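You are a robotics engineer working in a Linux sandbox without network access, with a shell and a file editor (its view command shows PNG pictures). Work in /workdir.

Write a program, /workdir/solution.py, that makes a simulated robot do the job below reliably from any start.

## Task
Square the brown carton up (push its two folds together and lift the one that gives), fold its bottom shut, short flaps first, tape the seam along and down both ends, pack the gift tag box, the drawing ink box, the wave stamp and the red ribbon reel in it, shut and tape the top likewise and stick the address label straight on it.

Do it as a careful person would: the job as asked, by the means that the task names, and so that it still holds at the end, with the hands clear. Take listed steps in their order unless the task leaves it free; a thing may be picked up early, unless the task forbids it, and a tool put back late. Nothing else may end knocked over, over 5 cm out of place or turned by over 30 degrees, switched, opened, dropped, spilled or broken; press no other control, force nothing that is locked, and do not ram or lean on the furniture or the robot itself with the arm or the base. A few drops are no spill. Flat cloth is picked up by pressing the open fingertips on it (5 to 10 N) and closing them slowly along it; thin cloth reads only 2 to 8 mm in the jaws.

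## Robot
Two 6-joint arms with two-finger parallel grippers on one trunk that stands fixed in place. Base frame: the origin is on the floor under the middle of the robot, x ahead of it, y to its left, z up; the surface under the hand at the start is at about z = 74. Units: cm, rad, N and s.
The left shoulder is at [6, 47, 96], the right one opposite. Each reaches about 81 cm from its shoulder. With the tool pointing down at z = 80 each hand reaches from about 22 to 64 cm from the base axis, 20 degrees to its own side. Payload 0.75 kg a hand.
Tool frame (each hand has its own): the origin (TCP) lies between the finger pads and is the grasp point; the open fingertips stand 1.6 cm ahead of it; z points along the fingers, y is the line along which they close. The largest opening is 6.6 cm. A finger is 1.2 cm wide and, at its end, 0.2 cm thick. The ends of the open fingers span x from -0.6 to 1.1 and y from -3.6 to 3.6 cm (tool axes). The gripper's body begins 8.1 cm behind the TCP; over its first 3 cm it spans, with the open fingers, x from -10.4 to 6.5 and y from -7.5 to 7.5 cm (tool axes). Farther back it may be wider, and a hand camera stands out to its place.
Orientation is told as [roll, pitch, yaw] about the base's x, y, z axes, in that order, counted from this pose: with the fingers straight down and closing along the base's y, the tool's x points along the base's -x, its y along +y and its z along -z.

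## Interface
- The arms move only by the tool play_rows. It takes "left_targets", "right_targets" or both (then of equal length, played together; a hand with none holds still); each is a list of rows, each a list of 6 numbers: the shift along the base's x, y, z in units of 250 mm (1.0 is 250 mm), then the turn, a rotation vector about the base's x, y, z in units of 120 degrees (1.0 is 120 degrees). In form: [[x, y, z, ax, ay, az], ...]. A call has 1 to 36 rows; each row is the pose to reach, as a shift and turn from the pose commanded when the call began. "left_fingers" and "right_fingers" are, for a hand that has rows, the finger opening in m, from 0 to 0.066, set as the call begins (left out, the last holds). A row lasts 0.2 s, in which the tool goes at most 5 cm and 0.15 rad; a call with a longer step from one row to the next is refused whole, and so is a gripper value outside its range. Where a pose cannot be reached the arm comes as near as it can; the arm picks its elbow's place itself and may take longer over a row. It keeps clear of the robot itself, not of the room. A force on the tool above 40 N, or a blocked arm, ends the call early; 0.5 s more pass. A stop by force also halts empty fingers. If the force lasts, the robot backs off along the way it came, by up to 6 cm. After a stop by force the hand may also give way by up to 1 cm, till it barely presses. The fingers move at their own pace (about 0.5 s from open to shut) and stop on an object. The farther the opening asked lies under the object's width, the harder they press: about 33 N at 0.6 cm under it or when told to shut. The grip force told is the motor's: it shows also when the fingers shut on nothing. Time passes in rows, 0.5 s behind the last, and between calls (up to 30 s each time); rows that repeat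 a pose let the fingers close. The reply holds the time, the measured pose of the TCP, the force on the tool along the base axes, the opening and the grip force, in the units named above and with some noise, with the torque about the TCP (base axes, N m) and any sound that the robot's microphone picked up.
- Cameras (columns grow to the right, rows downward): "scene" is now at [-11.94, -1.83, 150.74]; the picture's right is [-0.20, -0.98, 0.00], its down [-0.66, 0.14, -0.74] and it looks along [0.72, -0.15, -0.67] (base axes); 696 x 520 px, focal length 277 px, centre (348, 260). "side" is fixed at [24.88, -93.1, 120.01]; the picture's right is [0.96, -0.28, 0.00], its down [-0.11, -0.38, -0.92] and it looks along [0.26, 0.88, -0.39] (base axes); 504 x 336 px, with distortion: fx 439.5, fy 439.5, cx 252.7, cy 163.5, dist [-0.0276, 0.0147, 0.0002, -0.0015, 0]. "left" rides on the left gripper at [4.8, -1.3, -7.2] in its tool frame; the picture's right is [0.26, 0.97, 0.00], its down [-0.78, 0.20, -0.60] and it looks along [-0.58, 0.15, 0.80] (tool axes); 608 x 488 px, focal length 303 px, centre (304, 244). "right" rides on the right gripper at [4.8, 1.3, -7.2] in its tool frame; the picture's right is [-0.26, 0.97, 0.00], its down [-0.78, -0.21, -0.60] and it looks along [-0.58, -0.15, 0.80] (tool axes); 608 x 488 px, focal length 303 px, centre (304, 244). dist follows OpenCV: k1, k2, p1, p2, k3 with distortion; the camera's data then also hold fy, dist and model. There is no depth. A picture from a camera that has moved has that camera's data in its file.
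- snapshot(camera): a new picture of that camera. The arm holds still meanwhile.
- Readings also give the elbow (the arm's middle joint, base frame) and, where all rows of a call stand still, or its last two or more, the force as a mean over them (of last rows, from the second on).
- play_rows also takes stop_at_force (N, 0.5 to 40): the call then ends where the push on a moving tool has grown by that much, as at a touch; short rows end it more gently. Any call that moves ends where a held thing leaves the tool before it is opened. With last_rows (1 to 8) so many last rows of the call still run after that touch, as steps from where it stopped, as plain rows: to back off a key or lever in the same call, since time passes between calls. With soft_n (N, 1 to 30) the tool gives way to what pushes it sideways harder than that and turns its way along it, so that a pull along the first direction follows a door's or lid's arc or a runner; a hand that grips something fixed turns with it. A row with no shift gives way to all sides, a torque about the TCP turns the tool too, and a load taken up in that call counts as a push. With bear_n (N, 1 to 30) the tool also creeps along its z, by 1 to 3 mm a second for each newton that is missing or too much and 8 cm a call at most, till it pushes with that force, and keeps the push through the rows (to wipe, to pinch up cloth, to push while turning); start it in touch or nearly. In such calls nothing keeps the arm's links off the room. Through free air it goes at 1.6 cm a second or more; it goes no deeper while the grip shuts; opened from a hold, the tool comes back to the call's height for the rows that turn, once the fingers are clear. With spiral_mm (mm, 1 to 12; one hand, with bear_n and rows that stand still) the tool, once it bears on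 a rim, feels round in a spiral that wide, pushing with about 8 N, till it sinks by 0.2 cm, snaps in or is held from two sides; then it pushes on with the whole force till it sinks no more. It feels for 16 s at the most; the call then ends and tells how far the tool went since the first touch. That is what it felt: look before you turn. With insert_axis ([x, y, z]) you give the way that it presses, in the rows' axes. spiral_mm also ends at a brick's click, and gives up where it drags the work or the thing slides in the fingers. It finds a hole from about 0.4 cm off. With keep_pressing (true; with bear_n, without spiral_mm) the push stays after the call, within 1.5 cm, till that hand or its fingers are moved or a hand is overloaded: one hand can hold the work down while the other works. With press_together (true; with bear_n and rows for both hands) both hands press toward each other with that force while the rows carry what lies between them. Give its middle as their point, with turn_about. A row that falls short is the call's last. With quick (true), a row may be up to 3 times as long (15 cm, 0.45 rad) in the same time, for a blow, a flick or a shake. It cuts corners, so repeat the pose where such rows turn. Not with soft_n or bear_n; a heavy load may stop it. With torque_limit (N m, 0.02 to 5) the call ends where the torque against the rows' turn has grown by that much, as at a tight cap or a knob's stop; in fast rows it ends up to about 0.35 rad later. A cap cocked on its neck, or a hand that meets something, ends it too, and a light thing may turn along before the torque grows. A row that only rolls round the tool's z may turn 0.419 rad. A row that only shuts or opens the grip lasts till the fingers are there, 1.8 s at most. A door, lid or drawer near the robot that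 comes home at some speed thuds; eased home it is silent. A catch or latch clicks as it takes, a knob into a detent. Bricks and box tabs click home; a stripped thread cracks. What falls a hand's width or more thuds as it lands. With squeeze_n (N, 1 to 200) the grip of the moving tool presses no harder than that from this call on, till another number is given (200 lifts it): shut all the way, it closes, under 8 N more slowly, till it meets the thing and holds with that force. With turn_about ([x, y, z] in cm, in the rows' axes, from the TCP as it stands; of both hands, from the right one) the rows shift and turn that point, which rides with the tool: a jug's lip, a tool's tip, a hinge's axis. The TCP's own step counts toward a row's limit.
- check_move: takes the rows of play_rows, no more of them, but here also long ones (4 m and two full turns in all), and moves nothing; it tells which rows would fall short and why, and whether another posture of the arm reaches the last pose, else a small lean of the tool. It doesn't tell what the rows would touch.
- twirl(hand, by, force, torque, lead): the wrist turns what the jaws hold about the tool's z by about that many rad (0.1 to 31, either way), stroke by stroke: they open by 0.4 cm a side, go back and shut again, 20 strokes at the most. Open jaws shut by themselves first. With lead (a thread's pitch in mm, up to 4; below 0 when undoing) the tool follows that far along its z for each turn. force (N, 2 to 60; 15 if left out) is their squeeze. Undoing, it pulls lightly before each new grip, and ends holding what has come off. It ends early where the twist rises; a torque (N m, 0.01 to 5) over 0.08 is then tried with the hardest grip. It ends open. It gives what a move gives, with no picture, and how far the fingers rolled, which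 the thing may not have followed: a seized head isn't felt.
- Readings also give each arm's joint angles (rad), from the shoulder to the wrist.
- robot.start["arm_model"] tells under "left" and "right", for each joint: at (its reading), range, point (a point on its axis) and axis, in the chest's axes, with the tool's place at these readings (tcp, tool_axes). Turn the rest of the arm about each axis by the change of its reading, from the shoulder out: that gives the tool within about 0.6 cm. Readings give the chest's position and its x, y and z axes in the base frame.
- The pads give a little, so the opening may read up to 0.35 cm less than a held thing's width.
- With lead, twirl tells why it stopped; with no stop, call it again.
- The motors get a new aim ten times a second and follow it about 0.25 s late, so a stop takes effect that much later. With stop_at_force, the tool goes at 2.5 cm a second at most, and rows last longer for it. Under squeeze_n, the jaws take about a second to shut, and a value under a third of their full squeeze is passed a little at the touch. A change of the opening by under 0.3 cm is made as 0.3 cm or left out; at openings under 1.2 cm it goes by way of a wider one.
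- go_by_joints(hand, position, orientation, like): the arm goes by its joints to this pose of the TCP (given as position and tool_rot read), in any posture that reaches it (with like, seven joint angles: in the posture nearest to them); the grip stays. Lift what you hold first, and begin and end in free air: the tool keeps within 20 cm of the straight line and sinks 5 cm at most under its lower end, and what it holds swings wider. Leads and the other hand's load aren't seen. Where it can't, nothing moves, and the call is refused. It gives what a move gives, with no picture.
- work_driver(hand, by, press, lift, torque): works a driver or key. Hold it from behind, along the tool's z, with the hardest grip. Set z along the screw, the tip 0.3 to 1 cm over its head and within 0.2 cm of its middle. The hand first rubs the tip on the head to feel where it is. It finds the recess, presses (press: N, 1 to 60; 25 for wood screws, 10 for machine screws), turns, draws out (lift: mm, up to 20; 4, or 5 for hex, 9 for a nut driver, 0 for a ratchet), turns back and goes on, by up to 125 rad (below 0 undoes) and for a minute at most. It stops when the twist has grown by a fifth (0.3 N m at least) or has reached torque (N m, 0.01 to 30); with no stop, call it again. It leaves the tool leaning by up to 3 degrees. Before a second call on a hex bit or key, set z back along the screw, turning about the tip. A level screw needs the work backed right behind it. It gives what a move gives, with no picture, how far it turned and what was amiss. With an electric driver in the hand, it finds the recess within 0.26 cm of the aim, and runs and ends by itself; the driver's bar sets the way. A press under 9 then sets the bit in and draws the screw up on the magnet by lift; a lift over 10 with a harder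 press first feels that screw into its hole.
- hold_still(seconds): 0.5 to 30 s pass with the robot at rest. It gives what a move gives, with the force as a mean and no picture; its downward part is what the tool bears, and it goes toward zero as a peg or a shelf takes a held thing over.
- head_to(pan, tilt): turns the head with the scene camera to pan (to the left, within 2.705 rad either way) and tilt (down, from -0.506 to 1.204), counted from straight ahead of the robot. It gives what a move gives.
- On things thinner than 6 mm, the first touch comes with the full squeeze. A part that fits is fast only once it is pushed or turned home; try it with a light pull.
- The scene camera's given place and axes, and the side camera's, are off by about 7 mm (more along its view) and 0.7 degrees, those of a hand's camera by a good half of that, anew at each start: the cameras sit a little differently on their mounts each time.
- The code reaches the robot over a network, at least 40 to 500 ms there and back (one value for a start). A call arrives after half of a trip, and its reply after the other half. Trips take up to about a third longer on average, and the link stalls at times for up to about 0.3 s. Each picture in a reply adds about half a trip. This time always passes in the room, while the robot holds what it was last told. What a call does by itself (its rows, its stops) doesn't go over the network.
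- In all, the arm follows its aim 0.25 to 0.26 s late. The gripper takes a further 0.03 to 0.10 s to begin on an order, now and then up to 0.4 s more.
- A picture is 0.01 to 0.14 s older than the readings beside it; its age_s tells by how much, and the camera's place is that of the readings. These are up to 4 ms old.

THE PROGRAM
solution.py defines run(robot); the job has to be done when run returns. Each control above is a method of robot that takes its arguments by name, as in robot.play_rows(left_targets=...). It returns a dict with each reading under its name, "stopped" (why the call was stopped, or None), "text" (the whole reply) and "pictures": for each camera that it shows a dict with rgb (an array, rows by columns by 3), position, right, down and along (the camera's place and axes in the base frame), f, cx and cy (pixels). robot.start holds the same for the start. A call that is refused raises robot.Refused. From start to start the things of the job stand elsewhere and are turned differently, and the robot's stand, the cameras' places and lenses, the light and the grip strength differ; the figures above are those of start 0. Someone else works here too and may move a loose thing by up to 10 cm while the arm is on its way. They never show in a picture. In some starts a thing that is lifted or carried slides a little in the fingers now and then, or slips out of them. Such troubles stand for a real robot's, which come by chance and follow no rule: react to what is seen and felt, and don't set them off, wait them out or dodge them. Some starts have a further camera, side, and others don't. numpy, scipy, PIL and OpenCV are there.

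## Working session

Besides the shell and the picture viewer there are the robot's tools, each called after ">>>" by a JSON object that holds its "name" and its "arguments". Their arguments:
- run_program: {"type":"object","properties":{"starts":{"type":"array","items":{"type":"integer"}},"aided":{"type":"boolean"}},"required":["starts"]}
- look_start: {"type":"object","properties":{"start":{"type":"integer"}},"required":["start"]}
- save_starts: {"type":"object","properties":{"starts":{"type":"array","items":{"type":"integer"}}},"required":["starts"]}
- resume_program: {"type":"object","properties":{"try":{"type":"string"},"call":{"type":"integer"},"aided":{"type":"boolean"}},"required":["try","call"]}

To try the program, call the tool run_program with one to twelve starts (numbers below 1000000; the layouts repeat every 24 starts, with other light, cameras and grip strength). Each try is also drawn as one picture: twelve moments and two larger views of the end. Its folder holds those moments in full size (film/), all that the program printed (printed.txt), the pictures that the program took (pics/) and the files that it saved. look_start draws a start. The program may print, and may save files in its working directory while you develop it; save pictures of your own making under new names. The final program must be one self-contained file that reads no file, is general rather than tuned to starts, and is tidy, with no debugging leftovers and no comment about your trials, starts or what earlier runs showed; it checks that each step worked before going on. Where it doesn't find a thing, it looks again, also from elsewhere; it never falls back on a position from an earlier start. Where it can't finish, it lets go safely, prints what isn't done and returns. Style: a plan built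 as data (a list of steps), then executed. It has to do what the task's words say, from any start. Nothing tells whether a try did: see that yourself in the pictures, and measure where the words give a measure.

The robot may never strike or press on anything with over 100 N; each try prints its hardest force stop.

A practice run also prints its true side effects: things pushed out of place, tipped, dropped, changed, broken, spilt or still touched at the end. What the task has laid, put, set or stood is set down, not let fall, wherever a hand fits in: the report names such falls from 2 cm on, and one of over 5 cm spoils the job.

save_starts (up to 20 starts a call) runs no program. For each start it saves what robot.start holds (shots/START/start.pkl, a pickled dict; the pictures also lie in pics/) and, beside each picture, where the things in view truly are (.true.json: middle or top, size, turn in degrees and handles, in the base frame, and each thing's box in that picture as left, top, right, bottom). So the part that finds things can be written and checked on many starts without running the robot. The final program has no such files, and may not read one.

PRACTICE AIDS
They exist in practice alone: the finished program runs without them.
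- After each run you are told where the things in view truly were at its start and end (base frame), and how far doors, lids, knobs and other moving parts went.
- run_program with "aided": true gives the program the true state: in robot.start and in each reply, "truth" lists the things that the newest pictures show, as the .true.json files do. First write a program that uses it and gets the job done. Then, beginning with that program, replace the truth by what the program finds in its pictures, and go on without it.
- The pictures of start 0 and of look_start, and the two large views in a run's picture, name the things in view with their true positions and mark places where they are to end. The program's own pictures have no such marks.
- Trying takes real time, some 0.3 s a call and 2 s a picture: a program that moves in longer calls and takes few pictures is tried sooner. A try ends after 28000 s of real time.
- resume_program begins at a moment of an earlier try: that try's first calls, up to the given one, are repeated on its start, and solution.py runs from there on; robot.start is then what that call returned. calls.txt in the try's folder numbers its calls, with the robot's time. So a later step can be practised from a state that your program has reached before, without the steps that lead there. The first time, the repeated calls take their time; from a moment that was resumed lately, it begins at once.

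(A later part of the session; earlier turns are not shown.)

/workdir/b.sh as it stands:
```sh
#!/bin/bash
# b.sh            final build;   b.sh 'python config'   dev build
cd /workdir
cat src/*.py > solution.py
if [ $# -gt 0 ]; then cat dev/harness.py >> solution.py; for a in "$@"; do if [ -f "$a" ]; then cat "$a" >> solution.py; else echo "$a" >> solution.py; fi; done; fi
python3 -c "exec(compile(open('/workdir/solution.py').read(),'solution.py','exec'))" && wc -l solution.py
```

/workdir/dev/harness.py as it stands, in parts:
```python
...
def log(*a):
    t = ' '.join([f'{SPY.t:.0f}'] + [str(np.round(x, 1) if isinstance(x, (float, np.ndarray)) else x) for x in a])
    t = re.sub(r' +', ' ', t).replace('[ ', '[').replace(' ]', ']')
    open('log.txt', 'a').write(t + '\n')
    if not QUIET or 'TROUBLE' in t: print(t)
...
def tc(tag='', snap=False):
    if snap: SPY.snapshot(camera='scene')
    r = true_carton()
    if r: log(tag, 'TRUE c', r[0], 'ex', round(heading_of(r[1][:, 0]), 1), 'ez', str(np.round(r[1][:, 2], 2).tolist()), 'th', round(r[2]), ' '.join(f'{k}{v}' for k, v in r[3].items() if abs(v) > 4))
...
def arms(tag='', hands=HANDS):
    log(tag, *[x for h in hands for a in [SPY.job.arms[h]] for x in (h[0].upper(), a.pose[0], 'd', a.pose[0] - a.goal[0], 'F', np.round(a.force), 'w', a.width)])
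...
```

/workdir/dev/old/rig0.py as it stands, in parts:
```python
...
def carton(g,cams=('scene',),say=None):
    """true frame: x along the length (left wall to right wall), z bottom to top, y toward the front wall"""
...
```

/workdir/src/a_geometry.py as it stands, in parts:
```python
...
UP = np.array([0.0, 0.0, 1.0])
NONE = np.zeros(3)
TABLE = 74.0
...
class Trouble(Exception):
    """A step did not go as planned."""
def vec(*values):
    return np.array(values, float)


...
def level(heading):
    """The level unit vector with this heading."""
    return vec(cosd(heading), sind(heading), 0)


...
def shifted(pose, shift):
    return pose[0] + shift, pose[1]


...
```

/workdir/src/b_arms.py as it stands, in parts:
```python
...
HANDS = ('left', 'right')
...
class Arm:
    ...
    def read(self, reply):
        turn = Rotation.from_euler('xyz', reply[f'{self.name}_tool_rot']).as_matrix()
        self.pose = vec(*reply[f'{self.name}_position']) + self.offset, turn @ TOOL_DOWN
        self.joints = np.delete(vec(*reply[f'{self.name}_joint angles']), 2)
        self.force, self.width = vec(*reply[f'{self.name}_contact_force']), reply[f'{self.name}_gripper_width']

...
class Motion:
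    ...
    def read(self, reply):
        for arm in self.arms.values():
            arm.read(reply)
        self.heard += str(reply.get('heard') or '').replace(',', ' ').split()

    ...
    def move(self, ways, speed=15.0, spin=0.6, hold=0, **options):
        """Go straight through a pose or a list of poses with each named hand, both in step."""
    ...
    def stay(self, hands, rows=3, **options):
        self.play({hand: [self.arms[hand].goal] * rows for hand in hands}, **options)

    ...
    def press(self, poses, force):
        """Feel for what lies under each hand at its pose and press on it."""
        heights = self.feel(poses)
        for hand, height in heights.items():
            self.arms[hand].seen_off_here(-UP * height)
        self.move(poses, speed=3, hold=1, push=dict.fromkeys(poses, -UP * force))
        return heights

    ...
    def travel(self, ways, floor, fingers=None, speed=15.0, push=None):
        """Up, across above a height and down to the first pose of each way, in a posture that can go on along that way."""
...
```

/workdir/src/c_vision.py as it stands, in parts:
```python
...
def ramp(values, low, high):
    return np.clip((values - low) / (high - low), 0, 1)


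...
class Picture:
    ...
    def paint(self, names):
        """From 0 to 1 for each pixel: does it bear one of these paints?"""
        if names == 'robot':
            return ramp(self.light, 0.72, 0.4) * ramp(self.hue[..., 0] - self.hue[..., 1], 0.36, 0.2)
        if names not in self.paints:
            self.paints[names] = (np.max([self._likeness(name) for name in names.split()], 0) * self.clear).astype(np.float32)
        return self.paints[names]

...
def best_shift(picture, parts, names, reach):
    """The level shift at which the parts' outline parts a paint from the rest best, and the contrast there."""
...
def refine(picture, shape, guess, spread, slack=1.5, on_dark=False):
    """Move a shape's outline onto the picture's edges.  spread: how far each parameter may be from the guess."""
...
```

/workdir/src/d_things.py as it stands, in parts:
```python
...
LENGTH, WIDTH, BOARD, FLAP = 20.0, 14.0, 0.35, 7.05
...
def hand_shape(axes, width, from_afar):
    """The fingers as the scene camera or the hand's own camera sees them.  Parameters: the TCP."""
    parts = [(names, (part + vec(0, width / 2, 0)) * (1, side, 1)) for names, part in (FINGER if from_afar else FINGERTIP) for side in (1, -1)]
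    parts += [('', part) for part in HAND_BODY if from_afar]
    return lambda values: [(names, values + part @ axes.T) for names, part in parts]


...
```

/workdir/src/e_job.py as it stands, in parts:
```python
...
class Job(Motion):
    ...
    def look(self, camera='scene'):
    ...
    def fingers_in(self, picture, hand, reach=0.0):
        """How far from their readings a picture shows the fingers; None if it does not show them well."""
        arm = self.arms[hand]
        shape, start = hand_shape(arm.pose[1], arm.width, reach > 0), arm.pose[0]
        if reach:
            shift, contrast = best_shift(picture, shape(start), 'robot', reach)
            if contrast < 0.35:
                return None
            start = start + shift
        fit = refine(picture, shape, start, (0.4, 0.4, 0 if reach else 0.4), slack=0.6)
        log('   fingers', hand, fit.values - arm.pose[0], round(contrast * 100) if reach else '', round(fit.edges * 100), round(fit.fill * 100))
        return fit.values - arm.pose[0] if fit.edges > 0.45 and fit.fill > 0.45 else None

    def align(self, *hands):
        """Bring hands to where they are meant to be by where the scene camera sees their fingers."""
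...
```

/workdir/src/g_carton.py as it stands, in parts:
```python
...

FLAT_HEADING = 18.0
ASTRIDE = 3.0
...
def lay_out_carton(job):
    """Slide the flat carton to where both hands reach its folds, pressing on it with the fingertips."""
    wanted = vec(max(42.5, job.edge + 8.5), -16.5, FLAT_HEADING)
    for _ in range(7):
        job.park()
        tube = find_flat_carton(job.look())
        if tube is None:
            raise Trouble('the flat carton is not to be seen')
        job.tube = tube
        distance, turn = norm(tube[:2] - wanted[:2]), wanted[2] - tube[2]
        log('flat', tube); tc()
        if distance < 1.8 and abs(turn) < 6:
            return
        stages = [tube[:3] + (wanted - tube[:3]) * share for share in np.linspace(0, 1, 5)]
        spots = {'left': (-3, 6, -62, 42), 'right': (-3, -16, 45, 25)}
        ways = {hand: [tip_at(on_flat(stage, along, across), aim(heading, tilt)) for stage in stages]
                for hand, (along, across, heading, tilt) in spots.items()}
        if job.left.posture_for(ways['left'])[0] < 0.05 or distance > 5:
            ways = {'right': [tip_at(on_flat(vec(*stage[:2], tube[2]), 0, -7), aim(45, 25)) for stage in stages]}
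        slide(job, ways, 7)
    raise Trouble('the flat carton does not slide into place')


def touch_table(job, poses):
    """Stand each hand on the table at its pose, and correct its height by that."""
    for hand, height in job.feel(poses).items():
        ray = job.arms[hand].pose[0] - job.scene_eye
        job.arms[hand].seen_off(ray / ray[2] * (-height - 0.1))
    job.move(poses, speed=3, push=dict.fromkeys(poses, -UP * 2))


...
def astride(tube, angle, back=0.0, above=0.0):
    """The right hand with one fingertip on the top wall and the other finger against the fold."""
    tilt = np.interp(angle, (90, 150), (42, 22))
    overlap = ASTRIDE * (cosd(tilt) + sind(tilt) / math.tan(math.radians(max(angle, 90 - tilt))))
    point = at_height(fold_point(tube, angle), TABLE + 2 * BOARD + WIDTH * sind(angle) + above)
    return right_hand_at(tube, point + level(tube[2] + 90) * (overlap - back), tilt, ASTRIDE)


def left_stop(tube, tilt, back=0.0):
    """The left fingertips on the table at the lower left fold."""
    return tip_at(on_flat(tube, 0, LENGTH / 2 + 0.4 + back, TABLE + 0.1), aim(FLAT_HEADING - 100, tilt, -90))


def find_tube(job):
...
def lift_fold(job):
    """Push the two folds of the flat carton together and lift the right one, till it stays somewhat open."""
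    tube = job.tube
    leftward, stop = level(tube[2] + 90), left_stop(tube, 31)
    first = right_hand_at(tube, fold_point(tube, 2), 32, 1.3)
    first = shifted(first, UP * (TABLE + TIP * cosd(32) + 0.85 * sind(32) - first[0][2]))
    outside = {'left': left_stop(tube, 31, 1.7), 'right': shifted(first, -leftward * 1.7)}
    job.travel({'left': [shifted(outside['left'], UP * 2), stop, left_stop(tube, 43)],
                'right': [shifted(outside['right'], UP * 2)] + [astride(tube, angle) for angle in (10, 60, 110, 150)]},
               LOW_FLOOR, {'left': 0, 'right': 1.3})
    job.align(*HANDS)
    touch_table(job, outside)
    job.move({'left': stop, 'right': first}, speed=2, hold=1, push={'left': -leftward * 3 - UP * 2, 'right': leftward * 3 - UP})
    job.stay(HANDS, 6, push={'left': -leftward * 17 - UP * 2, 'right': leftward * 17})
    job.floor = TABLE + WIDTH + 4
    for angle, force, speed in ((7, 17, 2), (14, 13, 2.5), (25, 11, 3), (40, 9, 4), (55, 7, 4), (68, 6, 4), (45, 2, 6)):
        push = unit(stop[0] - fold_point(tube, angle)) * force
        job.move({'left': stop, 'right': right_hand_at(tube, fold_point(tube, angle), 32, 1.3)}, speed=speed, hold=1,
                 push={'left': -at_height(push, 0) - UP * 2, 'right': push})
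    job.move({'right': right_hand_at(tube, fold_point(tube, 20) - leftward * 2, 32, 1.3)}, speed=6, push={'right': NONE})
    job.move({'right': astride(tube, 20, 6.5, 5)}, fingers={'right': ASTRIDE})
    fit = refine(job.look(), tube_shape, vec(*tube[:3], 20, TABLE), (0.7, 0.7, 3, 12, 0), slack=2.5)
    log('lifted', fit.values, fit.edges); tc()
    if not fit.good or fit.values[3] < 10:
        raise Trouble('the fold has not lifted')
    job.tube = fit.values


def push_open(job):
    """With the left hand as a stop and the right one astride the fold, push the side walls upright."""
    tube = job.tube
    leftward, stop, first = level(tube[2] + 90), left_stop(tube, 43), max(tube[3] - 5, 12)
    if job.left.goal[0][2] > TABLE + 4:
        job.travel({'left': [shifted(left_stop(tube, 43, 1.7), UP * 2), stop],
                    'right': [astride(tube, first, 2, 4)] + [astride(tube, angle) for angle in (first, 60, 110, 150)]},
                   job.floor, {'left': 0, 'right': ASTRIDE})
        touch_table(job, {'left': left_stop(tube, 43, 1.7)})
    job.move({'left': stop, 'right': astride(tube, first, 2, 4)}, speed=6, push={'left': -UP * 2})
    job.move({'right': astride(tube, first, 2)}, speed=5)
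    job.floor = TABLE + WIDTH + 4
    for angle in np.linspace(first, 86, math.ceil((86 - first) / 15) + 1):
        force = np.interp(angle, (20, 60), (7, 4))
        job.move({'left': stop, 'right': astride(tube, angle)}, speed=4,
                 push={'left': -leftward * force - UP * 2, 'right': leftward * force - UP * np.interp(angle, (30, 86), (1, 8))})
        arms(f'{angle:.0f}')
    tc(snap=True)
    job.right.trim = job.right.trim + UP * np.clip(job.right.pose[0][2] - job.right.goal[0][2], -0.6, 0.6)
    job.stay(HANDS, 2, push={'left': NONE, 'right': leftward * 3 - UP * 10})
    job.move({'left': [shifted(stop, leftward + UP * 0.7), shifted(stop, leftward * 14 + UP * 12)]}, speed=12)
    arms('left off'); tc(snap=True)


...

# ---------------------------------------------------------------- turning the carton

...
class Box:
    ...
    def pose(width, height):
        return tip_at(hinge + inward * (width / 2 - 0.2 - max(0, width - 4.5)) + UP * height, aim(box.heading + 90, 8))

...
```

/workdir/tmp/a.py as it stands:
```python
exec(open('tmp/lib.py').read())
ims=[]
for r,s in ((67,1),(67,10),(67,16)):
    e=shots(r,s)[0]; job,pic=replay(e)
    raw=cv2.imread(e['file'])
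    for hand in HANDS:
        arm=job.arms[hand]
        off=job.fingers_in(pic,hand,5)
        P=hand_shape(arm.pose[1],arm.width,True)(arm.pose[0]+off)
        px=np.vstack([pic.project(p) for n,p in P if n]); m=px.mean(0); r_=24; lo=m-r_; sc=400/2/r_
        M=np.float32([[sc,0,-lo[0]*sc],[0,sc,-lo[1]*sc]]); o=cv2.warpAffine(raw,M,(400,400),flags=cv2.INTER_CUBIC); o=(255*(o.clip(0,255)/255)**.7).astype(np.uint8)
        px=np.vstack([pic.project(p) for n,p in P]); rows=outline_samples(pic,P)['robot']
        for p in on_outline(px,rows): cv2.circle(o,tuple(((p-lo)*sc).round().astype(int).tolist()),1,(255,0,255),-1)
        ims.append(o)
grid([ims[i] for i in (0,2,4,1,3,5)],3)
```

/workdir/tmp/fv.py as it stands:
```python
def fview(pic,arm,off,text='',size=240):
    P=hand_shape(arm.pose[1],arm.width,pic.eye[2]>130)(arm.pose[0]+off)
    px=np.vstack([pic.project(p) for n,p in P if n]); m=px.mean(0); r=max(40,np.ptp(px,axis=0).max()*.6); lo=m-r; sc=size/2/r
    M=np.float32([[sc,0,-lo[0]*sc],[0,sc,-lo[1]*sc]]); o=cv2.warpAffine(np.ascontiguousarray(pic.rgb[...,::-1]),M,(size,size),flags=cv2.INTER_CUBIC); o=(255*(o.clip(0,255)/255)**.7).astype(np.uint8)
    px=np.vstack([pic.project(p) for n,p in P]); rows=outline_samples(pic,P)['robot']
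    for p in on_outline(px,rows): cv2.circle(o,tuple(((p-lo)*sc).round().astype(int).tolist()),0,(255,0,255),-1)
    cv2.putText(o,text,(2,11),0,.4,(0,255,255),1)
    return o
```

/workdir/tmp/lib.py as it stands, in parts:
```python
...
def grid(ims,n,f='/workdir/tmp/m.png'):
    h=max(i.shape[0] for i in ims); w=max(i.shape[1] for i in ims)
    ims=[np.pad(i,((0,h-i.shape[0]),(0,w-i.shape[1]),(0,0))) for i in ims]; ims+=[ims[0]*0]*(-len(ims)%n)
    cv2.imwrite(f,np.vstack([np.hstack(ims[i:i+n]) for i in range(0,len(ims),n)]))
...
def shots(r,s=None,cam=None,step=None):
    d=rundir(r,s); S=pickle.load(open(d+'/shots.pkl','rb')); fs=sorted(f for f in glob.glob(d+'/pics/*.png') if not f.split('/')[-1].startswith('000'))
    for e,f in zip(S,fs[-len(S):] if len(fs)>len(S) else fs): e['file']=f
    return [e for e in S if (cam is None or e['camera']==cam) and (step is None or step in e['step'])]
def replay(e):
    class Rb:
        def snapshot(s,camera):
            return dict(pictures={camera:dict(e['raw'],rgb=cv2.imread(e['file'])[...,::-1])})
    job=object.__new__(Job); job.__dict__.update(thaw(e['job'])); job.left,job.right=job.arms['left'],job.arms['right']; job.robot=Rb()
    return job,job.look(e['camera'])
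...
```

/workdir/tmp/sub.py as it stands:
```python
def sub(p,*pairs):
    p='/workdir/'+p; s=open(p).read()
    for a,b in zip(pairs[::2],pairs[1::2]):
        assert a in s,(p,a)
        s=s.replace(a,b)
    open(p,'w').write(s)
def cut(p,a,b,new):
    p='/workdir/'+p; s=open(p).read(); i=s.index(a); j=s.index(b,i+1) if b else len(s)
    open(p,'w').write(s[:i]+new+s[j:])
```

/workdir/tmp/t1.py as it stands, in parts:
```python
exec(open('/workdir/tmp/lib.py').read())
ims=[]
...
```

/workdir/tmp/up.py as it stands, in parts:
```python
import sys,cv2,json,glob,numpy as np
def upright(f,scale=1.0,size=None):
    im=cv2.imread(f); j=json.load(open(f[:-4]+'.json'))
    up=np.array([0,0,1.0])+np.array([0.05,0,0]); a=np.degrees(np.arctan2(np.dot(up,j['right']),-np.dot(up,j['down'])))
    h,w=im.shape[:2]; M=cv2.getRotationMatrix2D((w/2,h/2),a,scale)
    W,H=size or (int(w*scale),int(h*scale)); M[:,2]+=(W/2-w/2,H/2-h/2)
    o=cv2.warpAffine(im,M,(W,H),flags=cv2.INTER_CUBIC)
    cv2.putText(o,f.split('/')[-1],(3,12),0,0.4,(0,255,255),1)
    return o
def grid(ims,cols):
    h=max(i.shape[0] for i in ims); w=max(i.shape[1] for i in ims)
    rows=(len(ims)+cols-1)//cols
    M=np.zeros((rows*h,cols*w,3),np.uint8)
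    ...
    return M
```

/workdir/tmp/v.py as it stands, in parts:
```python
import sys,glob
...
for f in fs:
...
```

View /workdir/tmp/m.png

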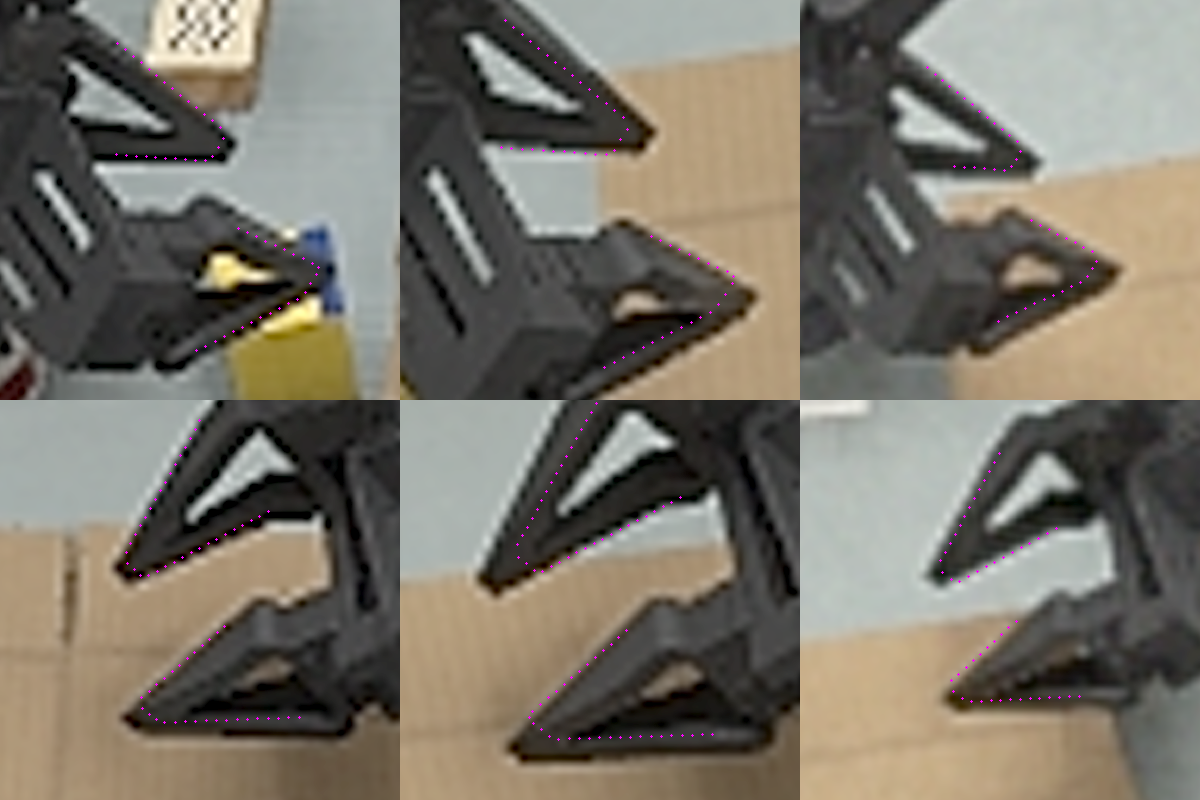

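```bash
cd /workdir; cat > tmp/e.py <<'E'
exec(open('tmp/sub.py').read())
sub('src/c_vision.py',"ramp(self.light, 0.72, 0.4) * ramp(self.hue[..., 0] - self.hue[..., 1], 0.36, 0.2)","ramp(self.light, 0.85, 0.4) * cv2.dilate(ramp(self.hue[..., 0] - self.hue[..., 1], 0.42, 0.22), np.ones((3, 3)))")
sub('src/e_job.py',"(0.4, 0.4, 0 if reach else 0.4), slack=0.6)","(0.7, 0.7, 0) if reach else (0.4, 0.4, 0.4), slack=0.7)")
E
python3 tmp/e.py; python3 tmp/a.py
```

```text
   fingers left [0.8 1.2 0. ] 85 87 79
   fingers right [ 1.6 -0.5  0. ] 93 95 80
   fingers left [-0.   0.8  0. ] 74 85 75
   fingers right [0.8 1.5 0. ] 82 80 75
   fingers left [3.7 1.5 0. ] 85 100 69
   fingers right [4.4 0.1 0. ] 80 80 75
```

View /workdir/tmp/m.png

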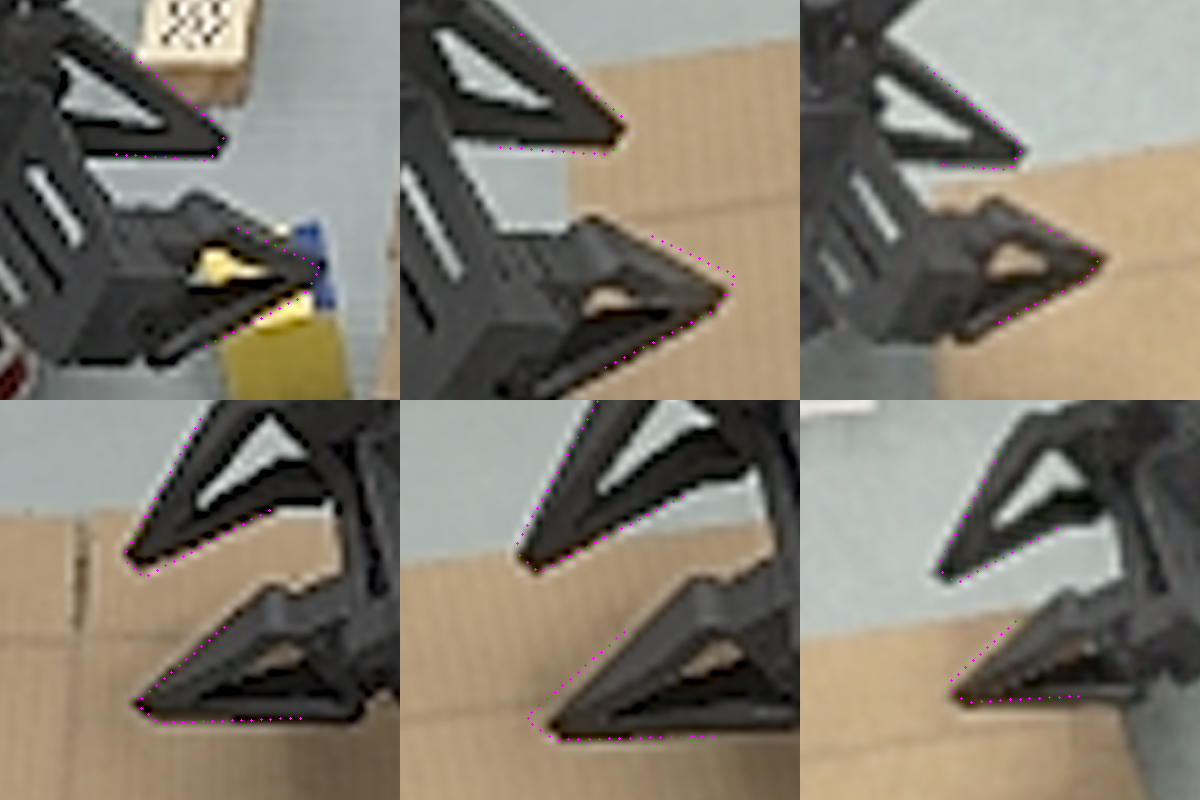

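```bash
cd /workdir; cat > tmp/e.py <<'E'
exec(open('tmp/sub.py').read())
cut('src/g_carton.py','def push_open','# ---------------------------------------------------------------- turning the carton','''def wall_angle(job, guess):
    """How far the side walls stand open while the hands are on the carton."""
    picture = job.look()
    fits = [refine(picture, tube_shape, vec(*job.tube[:3], guess + more, TABLE), (1, 1, 3, 10, 0), slack=2.5) for more in (0, -12, 12)]
    fit = max(fits, key=lambda fit: fit.edges * fit.fill)
    log('walls', fit.values, fit.edges); tc()
    if not fit.good:
        raise Trouble('the carton is not where the hands are')
    job.tube = fit.values
    return fit.values[3]


def push_back(job):
    """Push the carton back to the right where it has crept away."""
    tube = job.tube
    way = [left_stop(tube, 45, back) for back in (2.5, FLAT_Y - tube[1])]
    job.travel({'left': [shifted(way[0], UP * 3)] + way}, job.floor, {'left': 0})
    job.align('left')
    touch_table(job, {'left': way[0]})
    job.move({'left': way[1]}, speed=5, hold=1, push={'left': NONE})
    job.move({'left': shifted(left_stop(tube, 45, FLAT_Y - tube[1] + 4), UP * 3)}, speed=8)
    tube[:2] += level(tube[2] + 90)[:2] * (FLAT_Y - tube[1])


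def push_open(job):
    """With the left hand as a stop and the right one astride the fold, push the side walls upright."""
    tube = job.tube
    leftward, stop, first = level(tube[2] + 90), left_stop(tube, 43), max(tube[3] - 5, 12)
    if job.left.goal[0][2] > TABLE + 4:
        job.travel({'left': [shifted(left_stop(tube, 43, 2.5), UP * 3), stop],
                    'right': [astride(tube, first, 2, 4)] + [astride(tube, angle) for angle in (first, 60, 110, 150)]},
                   job.floor, {'left': 0, 'right': ASTRIDE})
        job.align(*HANDS)
        touch_table(job, {'left': left_stop(tube, 43, 2.5)})
    job.move({'left': stop, 'right': astride(tube, first, 2, 4)}, speed=6, push={'left': -UP * 2})
    job.move({'right': astride(tube, first, 2)}, speed=5)
    job.floor = TABLE + WIDTH + 4

    def push_to(angle):
        force = np.interp(angle, (20, 60), (7, 5))
        job.move({'left': stop, 'right': astride(tube, angle)}, speed=4,
                 push={'left': -leftward * force - UP * 2, 'right': leftward * force - UP * np.interp(angle, (30, 86), (1, 8))})
        arms(f'{angle:.0f}')

    for angle in np.linspace(first, 92, math.ceil((92 - first) / 15) + 1):
        push_to(angle)
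    for _ in range(3):
        seen = wall_angle(job, 84)
        if seen < 60:
            raise Trouble('the side walls have not come up')
        if seen > 87:
            break
        angle += 91 - seen
        push_to(angle)
    job.right.trim = job.right.trim + UP * np.clip(job.right.pose[0][2] - job.right.goal[0][2], -0.6, 0.6)
    job.stay(HANDS, 2, push={'left': NONE, 'right': leftward * 4 - UP * 10})
    job.move({'left': [shifted(stop, leftward + UP * 0.7), shifted(stop, leftward * 14 + UP * 12)]}, speed=12)
    job.tube = tube
    arms('left off'); tc(snap=True)
    return angle


def bend(job, angle, farthest):
    """With the right hand on its top, bend the carton past square and let it spring back."""
    tube = job.tube
    for stage in np.linspace(angle, farthest, 6)[1:]:
        push = level(tube[2] + 90) * np.interp(stage, (80, 90, 115), (0, 2.5, 0)) - UP * np.interp(abs(stage - 90), (10, 45), (9, 3))
        job.move({'right': astride(tube, stage)}, speed=5, push={'right': push})
    job.stay(['right'], 4)
    arms('over', ['right']); tc(snap=True)
    job.move({'right': [astride(tube, farthest + (85 - farthest) * share, 1.5 * share, 3 * share) for share in np.linspace(0.2, 1, 5)]},
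             speed=7, push={'right': NONE})


def square_carton(job):
    spring = 57.0
    angle = find_tube(job)
    for _ in range(7):
        if 87 < angle < 95:
            return
        if job.tube[1] > FLAT_Y + 9:
            push_back(job)
            angle = find_tube(job)
        if angle < 10:
            lift_fold(job)
        farthest = 91 + spring if angle < 91 else 91 - spring
        if angle < 70:
            angle = push_open(job)
        else:
            way = [astride(job.tube, angle, 1.2, above) for above in (3, 0)] + [astride(job.tube, farthest)]
            job.travel({'right': way}, job.floor, {'right': ASTRIDE})
            job.align('right')
            job.press({'right': way[1]}, 9)
        bend(job, angle, farthest)
        angle = find_tube(job)
        if 70 < angle and farthest > 91:
            spring = min(68, spring + (91 - angle) / 1.2)
    raise Trouble('the carton does not stay square')


''')
sub('src/g_carton.py','FLAT_HEADING = 18.0','FLAT_Y, FLAT_HEADING = -16.5, 18.0','8.5), -16.5, FLAT','8.5), FLAT_Y, FLAT',
"job.travel({'left': [shifted(outside['left'], UP * 2), stop","job.travel({'left': [shifted(outside['left'], UP * 3), stop",
"'right': [shifted(outside['right'], UP * 2)]","'right': [shifted(outside['right'], UP * 3)]")
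E
python3 tmp/e.py; ./b.sh "STOP='fold the long bottom flaps'"
```

```text
2090 solution.py
```

>>> {"name": "resume_program", "arguments": {"try": "runs/067_start16", "call": 293, "aided": true}}

```text
start 16: the program ran to its end; ended at 434 s after 45 calls; force stops 0; side effects: none; picture: runs/070_start16/film.png
truly, at the start (base frame, cm): brown carton middle [44.0, -8.9, 74.2], turned -96.0 degrees; gift tag box middle [31.6, 12.9, 75.5], turned 161.0 degrees; brown carton inside top [39.6, -8.4, 81.3], turned -96.0 degrees; drawing ink box middle [32.4, 22.5, 76.7], turned 101.0 degrees; wave stamp middle [42.7, 10.4, 75.3], turned 177.0 degrees; red ribbon reel middle [43.6, 17.3, 75.2], turned -77.0 degrees; address label middle [53.5, 11.9, 81.5], turned -104.0 degrees; brown carton left bottom flap middle [36.1, -5.0, 74.8], turned to 0.0 degrees (shut 90.0, open 0.0); brown carton front bottom flap middle [35.4, -7.9, 74.2], turned to 0.0 degrees (shut 90.0, open 0.0); brown carton back bottom flap middle [33.9, -21.8, 75.1], turned to 0.0 degrees (shut 90.0, open 0.0); brown carton left wall middle [44.3, -5.9, 74.8], turned to 2.0 degrees (shut 90.0, open 0.0); brown carton back wall middle [42.5, -22.8, 75.1], turned to 178.0 degrees (shut 90.0, open 0.0); brown carton left top flap middle [52.5, -6.8, 74.8], turned to 0.0 degrees (shut 90.0, open 0.0); brown carton front top flap middle [52.6, -9.8, 74.2], turned to 0.0 degrees (shut 90.0, open 0.0); brown carton back top flap middle [51.1, -23.7, 75.1], turned to 0.0 degrees (shut 90.0, open 0.0); label feeder middle [56.1, 11.3, 77.7], turned -104.0 degrees
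truly, at the end (base frame, cm): brown carton middle [50.0, -18.7, 86.1], turned -52.0 degrees; gift tag box middle [42.4, -76.4, 75.5], turned -40.0 degrees; brown carton inside top [55.6, -14.3, 90.6], turned -52.0 degrees; drawing ink box middle [30.0, -76.6, 76.7], turned -51.0 degrees; wave stamp middle [41.9, -87.7, 75.3], turned -49.0 degrees; red ribbon reel middle [29.9, -88.5, 75.2], turned 162.0 degrees; address label middle [53.5, 11.9, 81.5], turned -104.0 degrees; blue tape gun middle [44.8, -61.2, 76.9], turned 0.0 degrees; brown carton right bottom flap middle [62.6, -29.4, 94.4], turned to 0.2 degrees (shut 90.0, open 0.0); brown carton front bottom flap middle [50.0, -18.7, 94.8], turned to 0.5 degrees (shut 90.0, open 0.0); label feeder middle [56.1, 11.3, 77.7], turned -104.0 degrees; brown carton right wall middle [62.6, -29.4, 86.1], turned to 28.6 degrees (shut 90.0, open 0.0); brown carton back bottom flap middle [63.1, -24.0, 94.8], turned to 0.1 degrees (shut 90.0, open 0.0); brown carton left bottom flap middle [50.5, -13.3, 94.4], turned to 0.8 degrees (shut 90.0, open 0.0); brown carton back wall middle [63.1, -24.0, 86.1], turned to 151.4 degrees (shut 90.0, open 0.0); brown carton right top flap middle [62.6, -29.4, 77.9], turned to 0.0 degrees (shut 90.0, open 0.0)
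truly, parts that move: brown carton left bottom flap turns from 90 (shut) to 0 (open) degrees: 0 at the start, 0 to 0.8 on the way, 0.8 at the end; brown carton front bottom flap turns from 90 (shut) to 0 (open) degrees: 0 at the start, 0 to 0.5 on the way, 0.5 at the end; brown carton back bottom flap turns from 90 (shut) to 0 (open) degrees: 0 at the start, 0 to 0.1 on the way, 0.1 at the end; brown carton left wall turns from 90 (shut) to 0 (open) degrees: 2 at the start, 2 to 65 on the way, 28.6 at the end; brown carton back wall turns from 90 (shut) to 0 (open) degrees: 178 at the start, 115 to 178 on the way, 151.4 at the end; brown carton left top flap turns from 90 (shut) to 0 (open) degrees: 0 at the start, 0 to 0 on the way, 0 at the end; brown carton front top flap turns from 90 (shut) to 0 (open) degrees: 0 at the start, 0 to 1.3 on the way, 1.3 at the end; brown carton back top flap turns from 90 (shut) to 0 (open) degrees: 0 at the start, 0 to 1.7 on the way, 1.5 at the end
resumed 067 square the carton up
417 TROUBLE in square the carton up : the carton is not where the hands are ['square_carton:1448', 'push_open:1408', 'wall_angle:1368']
430 TROUBLE in square the carton up : the carton is not to be seen ['square_carton:1437', 'find_tube:1327']
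Not done: square the carton up
pictures 5 last step: square the carton up 338
```

```bash
cd /workdir; cat $(ls -d runs/* | tail -1)/log.txt | cut -c1-200
```

```text
370 tube [41.6 -15.1 18.8 1.9 74.] 1.0 0.9 1.0
370 TRUE c [45.6 -21.7 74.7] ex -71.7 ez [0.95, 0.31, 0.0] th 2 
378 align left None
378 fingers right [-2.6 0.9 0.] 78 78 89
378 align right [-2.6 0.9 0.]
385 felt left 0.9 -0.44 right 0.9 -0.08
405 lifted [41.7 -15.5 20.6 21.6 74.] 1.0
405 TRUE c [45.8 -21.4 77.] ex -69.3 ez [0.94, 0.35, 0.0] th 22 
409 17 L [37.6 -4.8 75.2] d [-0.3 -0.1 -0.1] F [-1. 4. -1.] w 0.0 R [49.6 -37.1 79.] d [0.2 -1. 0.2] F [9. -10. 1.] w 2.9
410 29 L [37.7 -4.8 75.2] d [-0.2 -0.1 -0.1] F [1. 1. -1.] w 0.0 R [49. -34.7 81.7] d [0. 0.3 0.] F [6. -3. -2.] w 3.0
412 42 L [37.7 -4.8 75.2] d [-0.2 -0.1 -0.1] F [-0. 1. -1.] w 0.0 R [47.9 -32.4 83.7] d [-0.5 0.9 -0.5] F [5. -1. -2.] w 3.0
413 54 L [37.6 -4.8 75.1] d [-0.3 -0. -0.1] F [-0. 1. -2.] w 0.0 R [47. -30.7 85.6] d [-0.7 0.7 -0.6] F [7. -0. -3.] w 3.0
414 67 L [37.7 -4.7 75.2] d [-0.2 -0. -0.1] F [-0. 0. -1.] w 0.0 R [46.1 -28.6 86.8] d [-0.9 0.9 -0.9] F [7. -1. -1.] w 3.0
416 79 L [37.7 -4.8 75.2] d [-0.2 -0. -0.1] F [-1. 2. -1.] w 0.0 R [45.2 -26.4 87.6] d [-0.8 0.7 -1.] F [7. 1. -2.] w 3.0
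417 92 L [37.8 -4.7 75.2] d [-0.1 -0. -0.1] F [-1. 3. -4.] w 0.0 R [44.9 -24.9 87.8] d [-0.3 -0.2 -1.] F [7. -3. 1.] w 3.0
417 walls [42.6 -15.3 21.5 74.1 74.] 0.3
417 TRUE c [44.5 -16. 85.9] ex -66.9 ez [0.92, 0.39, -0.01] th 43 
417 TROUBLE in square the carton up : the carton is not where the hands are ['square_carton:1448', 'push_open:1408', 'wall_angle:1368']
430 tube [55.6 -22.7 -7.5 90.9 74.] 0.2 0.6 1.0
430 TRUE c [56.5 -21.4 86.1] ex -52.1 ez [-0.0, -0.0, -1.0] th 29 
430 TROUBLE in square the carton up : the carton is not to be seen ['square_carton:1437', 'find_tube:1327']
```

```bash
cd /workdir; python3 tmp/v.py l scene 3 1.6 200,130,460,380; cat runs/070_start16/trace.txt | cut -c1-200 | sed -n 8,40p
```

```text
/workdir/runs/070_start16 5 (800, 1248, 3)
304 383 touch_table>feel>move L [37.6 -2.8 75.5] d[-0.1 0.1 -0 ] F[-1 2 2] w0.03 R [50.4 -41.1 75.8] d[0.1 -0 0.3] F[-2 0 2] w1.31
305 384 touch_table>feel>move L [37.6 -2.8 75 ] d[-0 0.1 0 ] F[-3 5 5] w0.03 R [50.4 -41.1 75.4] d[0.1 -0.1 0.4] F[-9 -0 6] w1.25
306 385 touch_table>feel>move L [37.3 -2.8 74.9] d[0.1 -0.1 0.5] F[-5 8 9] w0.03 R [50.4 -41.1 74.9] d[0.1 -0.1 0.8] F[-11 -1 14] w1.18
307 386 lift_fold>touch_table>move L [37.6 -2.8 75.5] d[-0.2 -0.1 -0.1] F[-3 4 6] w0.0 R [50.4 -41.1 75.8] d[0.1 -0 -0 ] F[5 -1 0] w1.28
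308 388 square_carton>lift_fold>move L [38.1 -4.5 75.5] d[-0.1 -0.2 0.1] F[-4 5 3] w0.03 R [49.9 -39.5 75.8] d[-0.1 -0.1 -0 ] F[6 -2 -1] w1.31
309 390 square_carton>lift_fold>stay L [38.1 -4.5 75.5] d[-0.5 -0.9 0.4] F[-7 12 2] w0.0 R [49.9 -39.5 75.8] d[-0.5 1.8 0.1] F[9 -10 -3] w1.15
310 391 square_carton>lift_fold>move L [38.1 -4.5 75.5] d[-0.5 -0.9 0.4] F[-5 13 3] w0.0 R [49.8 -39.4 77 ] d[-0.7 1.6 -0.2] F[5 -12 -2] w1.15
311 393 square_carton>lift_fold>move L [38.1 -4.5 75.5] d[-0.4 -1 0.4] F[-5 10 3] w0.0 R [49.7 -39.1 78.7] d[-0.5 1.3 -0.4] F[8 -8 -4] w1.22
312 394 square_carton>lift_fold>move L [38.1 -4.5 75.5] d[-0.3 -1 0.4] F[-2 6 4] w0.0 R [49.4 -38.3 81.3] d[-0.4 0.8 -0.3] F[7 -8 -3] w1.22
313 396 square_carton>lift_fold>move L [38.1 -4.5 75.5] d[-0.4 -0.8 0.4] F[-4 8 5] w0.0 R [48.8 -36.4 84.5] d[-0.1 -0.3 -0 ] F[9 -9 -0] w1.22
314 398 square_carton>lift_fold>move L [38.1 -4.5 75.5] d[-0.3 -0.7 0.4] F[-5 8 8] w0.0 R [47.9 -33.8 87 ] d[0.5 -1.9 0.2] F[9 -10 2] w1.18
315 400 square_carton>lift_fold>move L [38.1 -4.5 75.5] d[-0.3 -0.7 0.4] F[-2 5 2] w0.0 R [47 -31.2 88.6] d[-0.5 0.9 0.4] F[4 -1 1] w1.28
316 402 square_carton>lift_fold>move L [38.1 -4.5 75.5] d[-0.3 -0.5 0.2] F[-2 5 2] w0.03 R [48.5 -35.6 85.4] d[-0.3 0.6 0.1] F[-5 -1 1] w1.31
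317 404 square_carton>lift_fold>move R [50.2 -40.6 80.1] d[-0.2 0 0.2] F[-5 0 1] w1.31
318 405 square_carton>lift_fold>move R [50.6 -41.8 84.6] d[0.1 0 0.2] F[-6 1 0] w3.01
320 406 square_carton>push_open>move L [37.9 -4.7 75.3] d[-0.4 -0 -0.1] F[2 -2 -0] w0.0 R [50.1 -37.9 82.8] d[0.1 -0 0 ] F[1 -1 2] w3.01
321 408 square_carton>push_open>move R [50.1 -37.9 78.8] d[-0.2 0 0 ] F[-2 0 2] w3.01
322 409 push_open>push_to>move L [37.9 -4.7 75.3] d[-0.3 -0.1 -0.1] F[-1 4 -1] w0.0 R [49.4 -36 78.8] d[0.2 -1 0.2] F[9 -10 1] w2.94
323 410 push_open>push_to>move L [37.9 -4.7 75.3] d[-0.2 -0.1 -0.1] F[1 1 -1] w0.0 R [49 -34.9 81.6] d[0 0.3 0 ] F[6 -3 -2] w2.98
324 412 push_open>push_to>move L [37.9 -4.7 75.3] d[-0.2 -0.1 -0.1] F[-0 1 -1] w0.0 R [48.4 -33.2 84.1] d[-0.5 0.9 -0.5] F[5 -1 -2] w2.98
325 413 push_open>push_to>move L [37.9 -4.7 75.3] d[-0.3 -0 -0.1] F[-0 1 -2] w0.0 R [47.7 -31.4 86.2] d[-0.7 0.7 -0.6] F[7 -0 -3] w2.98
326 414 push_open>push_to>move L [37.9 -4.7 75.3] d[-0.2 -0 -0.1] F[-0 0 -1] w0.0 R [47 -29.5 87.7] d[-0.9 0.9 -0.9] F[7 -1 -1] w2.98
327 416 push_open>push_to>move L [37.9 -4.7 75.3] d[-0.2 -0 -0.1] F[-1 2 -1] w0.0 R [46.1 -27.2 88.6] d[-0.8 0.7 -1 ] F[7 1 -2] w2.98
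328 417 push_open>push_to>move L [37.9 -4.7 75.3] d[-0.1 -0 -0.1] F[-1 3 -4] w0.0 R [45.2 -24.7 88.8] d[-0.3 -0.2 -1 ] F[7 -3 1] w2.98
330 419 recover>grip>stay L [37.9 -4.7 75.3] d[-0.1 -0.2 0.3] F[2 -1 -1] w1.34
331 421 recover>grip>stay R [45.2 -24.7 88.8] d[-0.9 0.9 -0.8] F[5 -0 -0] w4.48
332 422 recover>lift>move L [37.9 -4.7 95.6] d[-0 -0.1 -0.2] F[1 0 -2] w1.5 R [47.8 -25.6 95.6] d[-0.1 -0 -0.4] F[1 -0 -2] w4.48
333 423 travel>lift>move R [47.8 -25.6 102.6] d[-0.1 -0 -0.4] F[1 1 -3] w4.48
335 430 find_tube>park>travel L [31 27 103] d[-0.1 0 -0.1] F[4 -2 0] w1.5 R [34 -52 103] d[-0 0 0.3] F[1 -0 -2] w4.48
337 432 recover>grip>stay L [31 27 103] d[-0.1 0.3 -0.2] F[4 -3 1] w3.01
```

View /workdir/tmp/m.png

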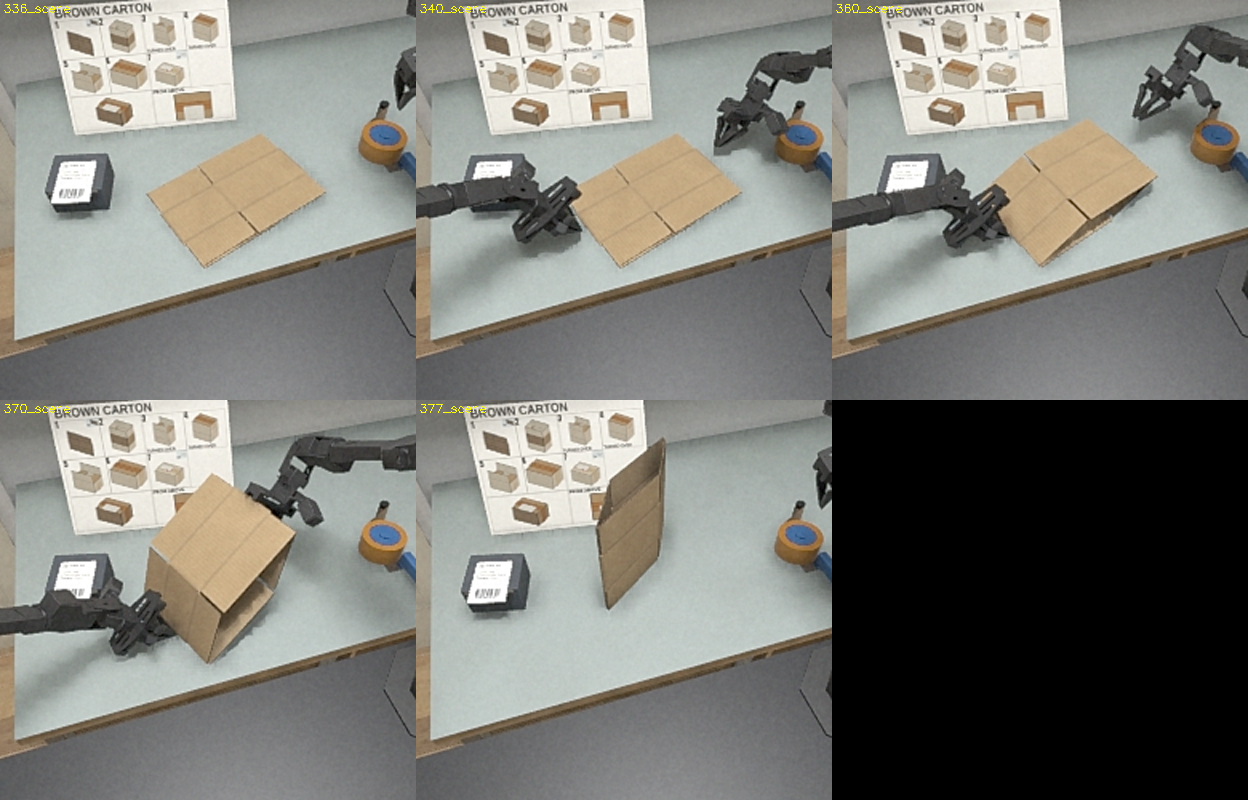

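```bash
cd /workdir; cat > tmp/a.py <<'E'
exec(open('tmp/lib.py').read()); exec(open('tmp/fv.py').read())
ims=[]
for r,s,ts in ((70,16,(378,405)),(69,16,(506,))):
  for k,e in enumerate(shots(r,s)):
    if (round(e['t']) not in ts) if ts else k>2: continue
    job,pic=replay(e)
    for hand in HANDS:
        arm=job.arms[hand]
        off=job.fingers_in(pic,hand,3)
        print(hand,arm.offset,arm.local,arm.pose[0],best_shift(pic,hand_shape(arm.pose[1],arm.width,True)(arm.pose[0]),'robot',3))
        ims.append(fview(pic,arm,NONE if off is None else off,f"{round(e['t'])} {hand} {off is not None}",400))
grid([ims[i] for i in (0,2,4,1,3,5)],3)
E
python3 tmp/a.py; grep -n "lift_fold" runs/069_start16/trace.txt | cut -c1-200 | tail -14
```

```text
left [-0.25  0.36  0.  ] [0. 0. 0.] [37.56 -2.92 78.66] (array([0., 0., 0.]), 0.0)
   fingers right [-2.6  0.9  0. ] 78 78 89
right [ 0.25 -0.36  0.  ] [0. 0. 0.] [ 50.5  -41.1   79.01] (array([-2.55,  0.75,  0.  ]), 0.7827014327049255)
left [-0.48  0.37  0.34] [0. 0. 0.] [37.82 -4.96 75.59] (array([0., 0., 0.]), 0.0)
   fingers right [ 2.7 -1.3  0. ] 59 69 82
right [-2.35  0.56 -0.02] [-2.62  0.94  0.  ] [ 50.76 -41.77  84.84] (array([ 2.7, -1.2,  0. ]), 0.5943902134895325)
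   fingers left [-0.9  0.   0. ] 72 87 96
left [ 0.11  0.41 -0.51] [0. 0. 0.] [35.07  7.05 77.5 ] (array([-0.9, -0. ,  0. ]), 0.7215203642845154)
   fingers right [-1.8  0.4  0. ] 75 80 91
right [ 0.32 -0.41 -0.08] [0. 0. 0.] [ 48.1  -31.01  77.63] (array([-1.8,  0.3,  0. ]), 0.7491226196289062)
77:386 503 lift_fold>travel>move L [34.9 7 77.5] d[-0.2 -0.7 1.1] F[0 -1 1] w0.03 R [48.3 -31.1 77.8] d[0.1 -0.1 -0.1] F[1 -0 2] w1.25
81:391 507 lift_fold>align>move L [34.9 7 77.5] d[0.1 0 0 ] F[-2 3 2] w0.03 R [48.3 -31.1 77.8] d[0 0.3 0.5] F[-5 -0 1] w1.25
90:400 516 lift_fold>touch_table>move L [34.9 7 75.5] d[0.2 0.1 -0 ] F[-0 1 -1] w0.03 R [48.3 -31.1 75.8] d[-0.1 -0 -0 ] F[-1 -1 5] w1.18
91:401 518 square_carton>lift_fold>move L [35.4 5.4 75.5] d[0.2 -0.1 0.1] F[-4 4 1] w0.0 R [47.7 -29.5 75.8] d[-0.4 0.7 -0 ] F[6 0 -2] w1.25
92:402 520 square_carton>lift_fold>stay L [35.4 5.4 75.5] d[0.2 -0.3 0.2] F[-9 16 1] w0.0 R [47.7 -29.5 75.8] d[-0.2 1 0.2] F[10 -12 -2] w1.06
93:403 521 square_carton>lift_fold>move L [35.4 5.4 75.5] d[0.3 -0.3 0.2] F[-8 16 2] w0.0 R [47.7 -29.4 77 ] d[-0.2 0.9 0.3] F[8 -12 -0] w1.09
94:404 523 square_carton>lift_fold>move L [35.4 5.4 75.5] d[0.2 -0.5 0.3] F[-4 8 1] w0.0 R [47.6 -29.1 78.7] d[-0.2 0.7 0.1] F[9 -8 -2] w1.15
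95:405 524 square_carton>lift_fold>move L [35.4 5.4 75.5] d[0.2 -0.6 0.4] F[-4 7 2] w0.0 R [47.3 -28.2 81.3] d[-0.2 0.6 0.1] F[7 -5 -1] w1.18
96:406 526 square_carton>lift_fold>move L [35.4 5.4 75.5] d[0.2 -0.6 0.3] F[-2 5 0] w0.0 R [46.6 -26.3 84.5] d[-0.5 0.6 -0.1] F[3 -4 1] w1.22
97:407 528 square_carton>lift_fold>move L [35.4 5.4 75.5] d[0.1 -0.4 0.2] F[-3 4 1] w0.0 R [45.7 -23.8 87 ] d[-0.7 0.7 -0.3] F[2 -3 -1] w1.22
98:408 530 square_carton>lift_fold>move L [35.4 5.4 75.5] d[0.2 -0.5 0.2] F[-0 1 1] w0.0 R [44.8 -21.2 88.6] d[-0.6 0.4 -0.2] F[3 -2 -1] w1.22
99:409 532 square_carton>lift_fold>move L [35.4 5.4 75.5] d[0.2 -0.4 0.2] F[1 0 0] w0.0 R [46.3 -25.6 85.4] d[-0.2 0.2 0 ] F[-2 -1 0] w1.25
100:410 534 square_carton>lift_fold>move R [48.1 -30.5 80.1] d[-0.1 -0.2 -0.1] F[-4 -1 2] w1.25
101:411 535 square_carton>lift_fold>move R [48.5 -31.7 84.6] d[-0.1 -0.3 -0.3] F[0 0 -3] w3.04
```

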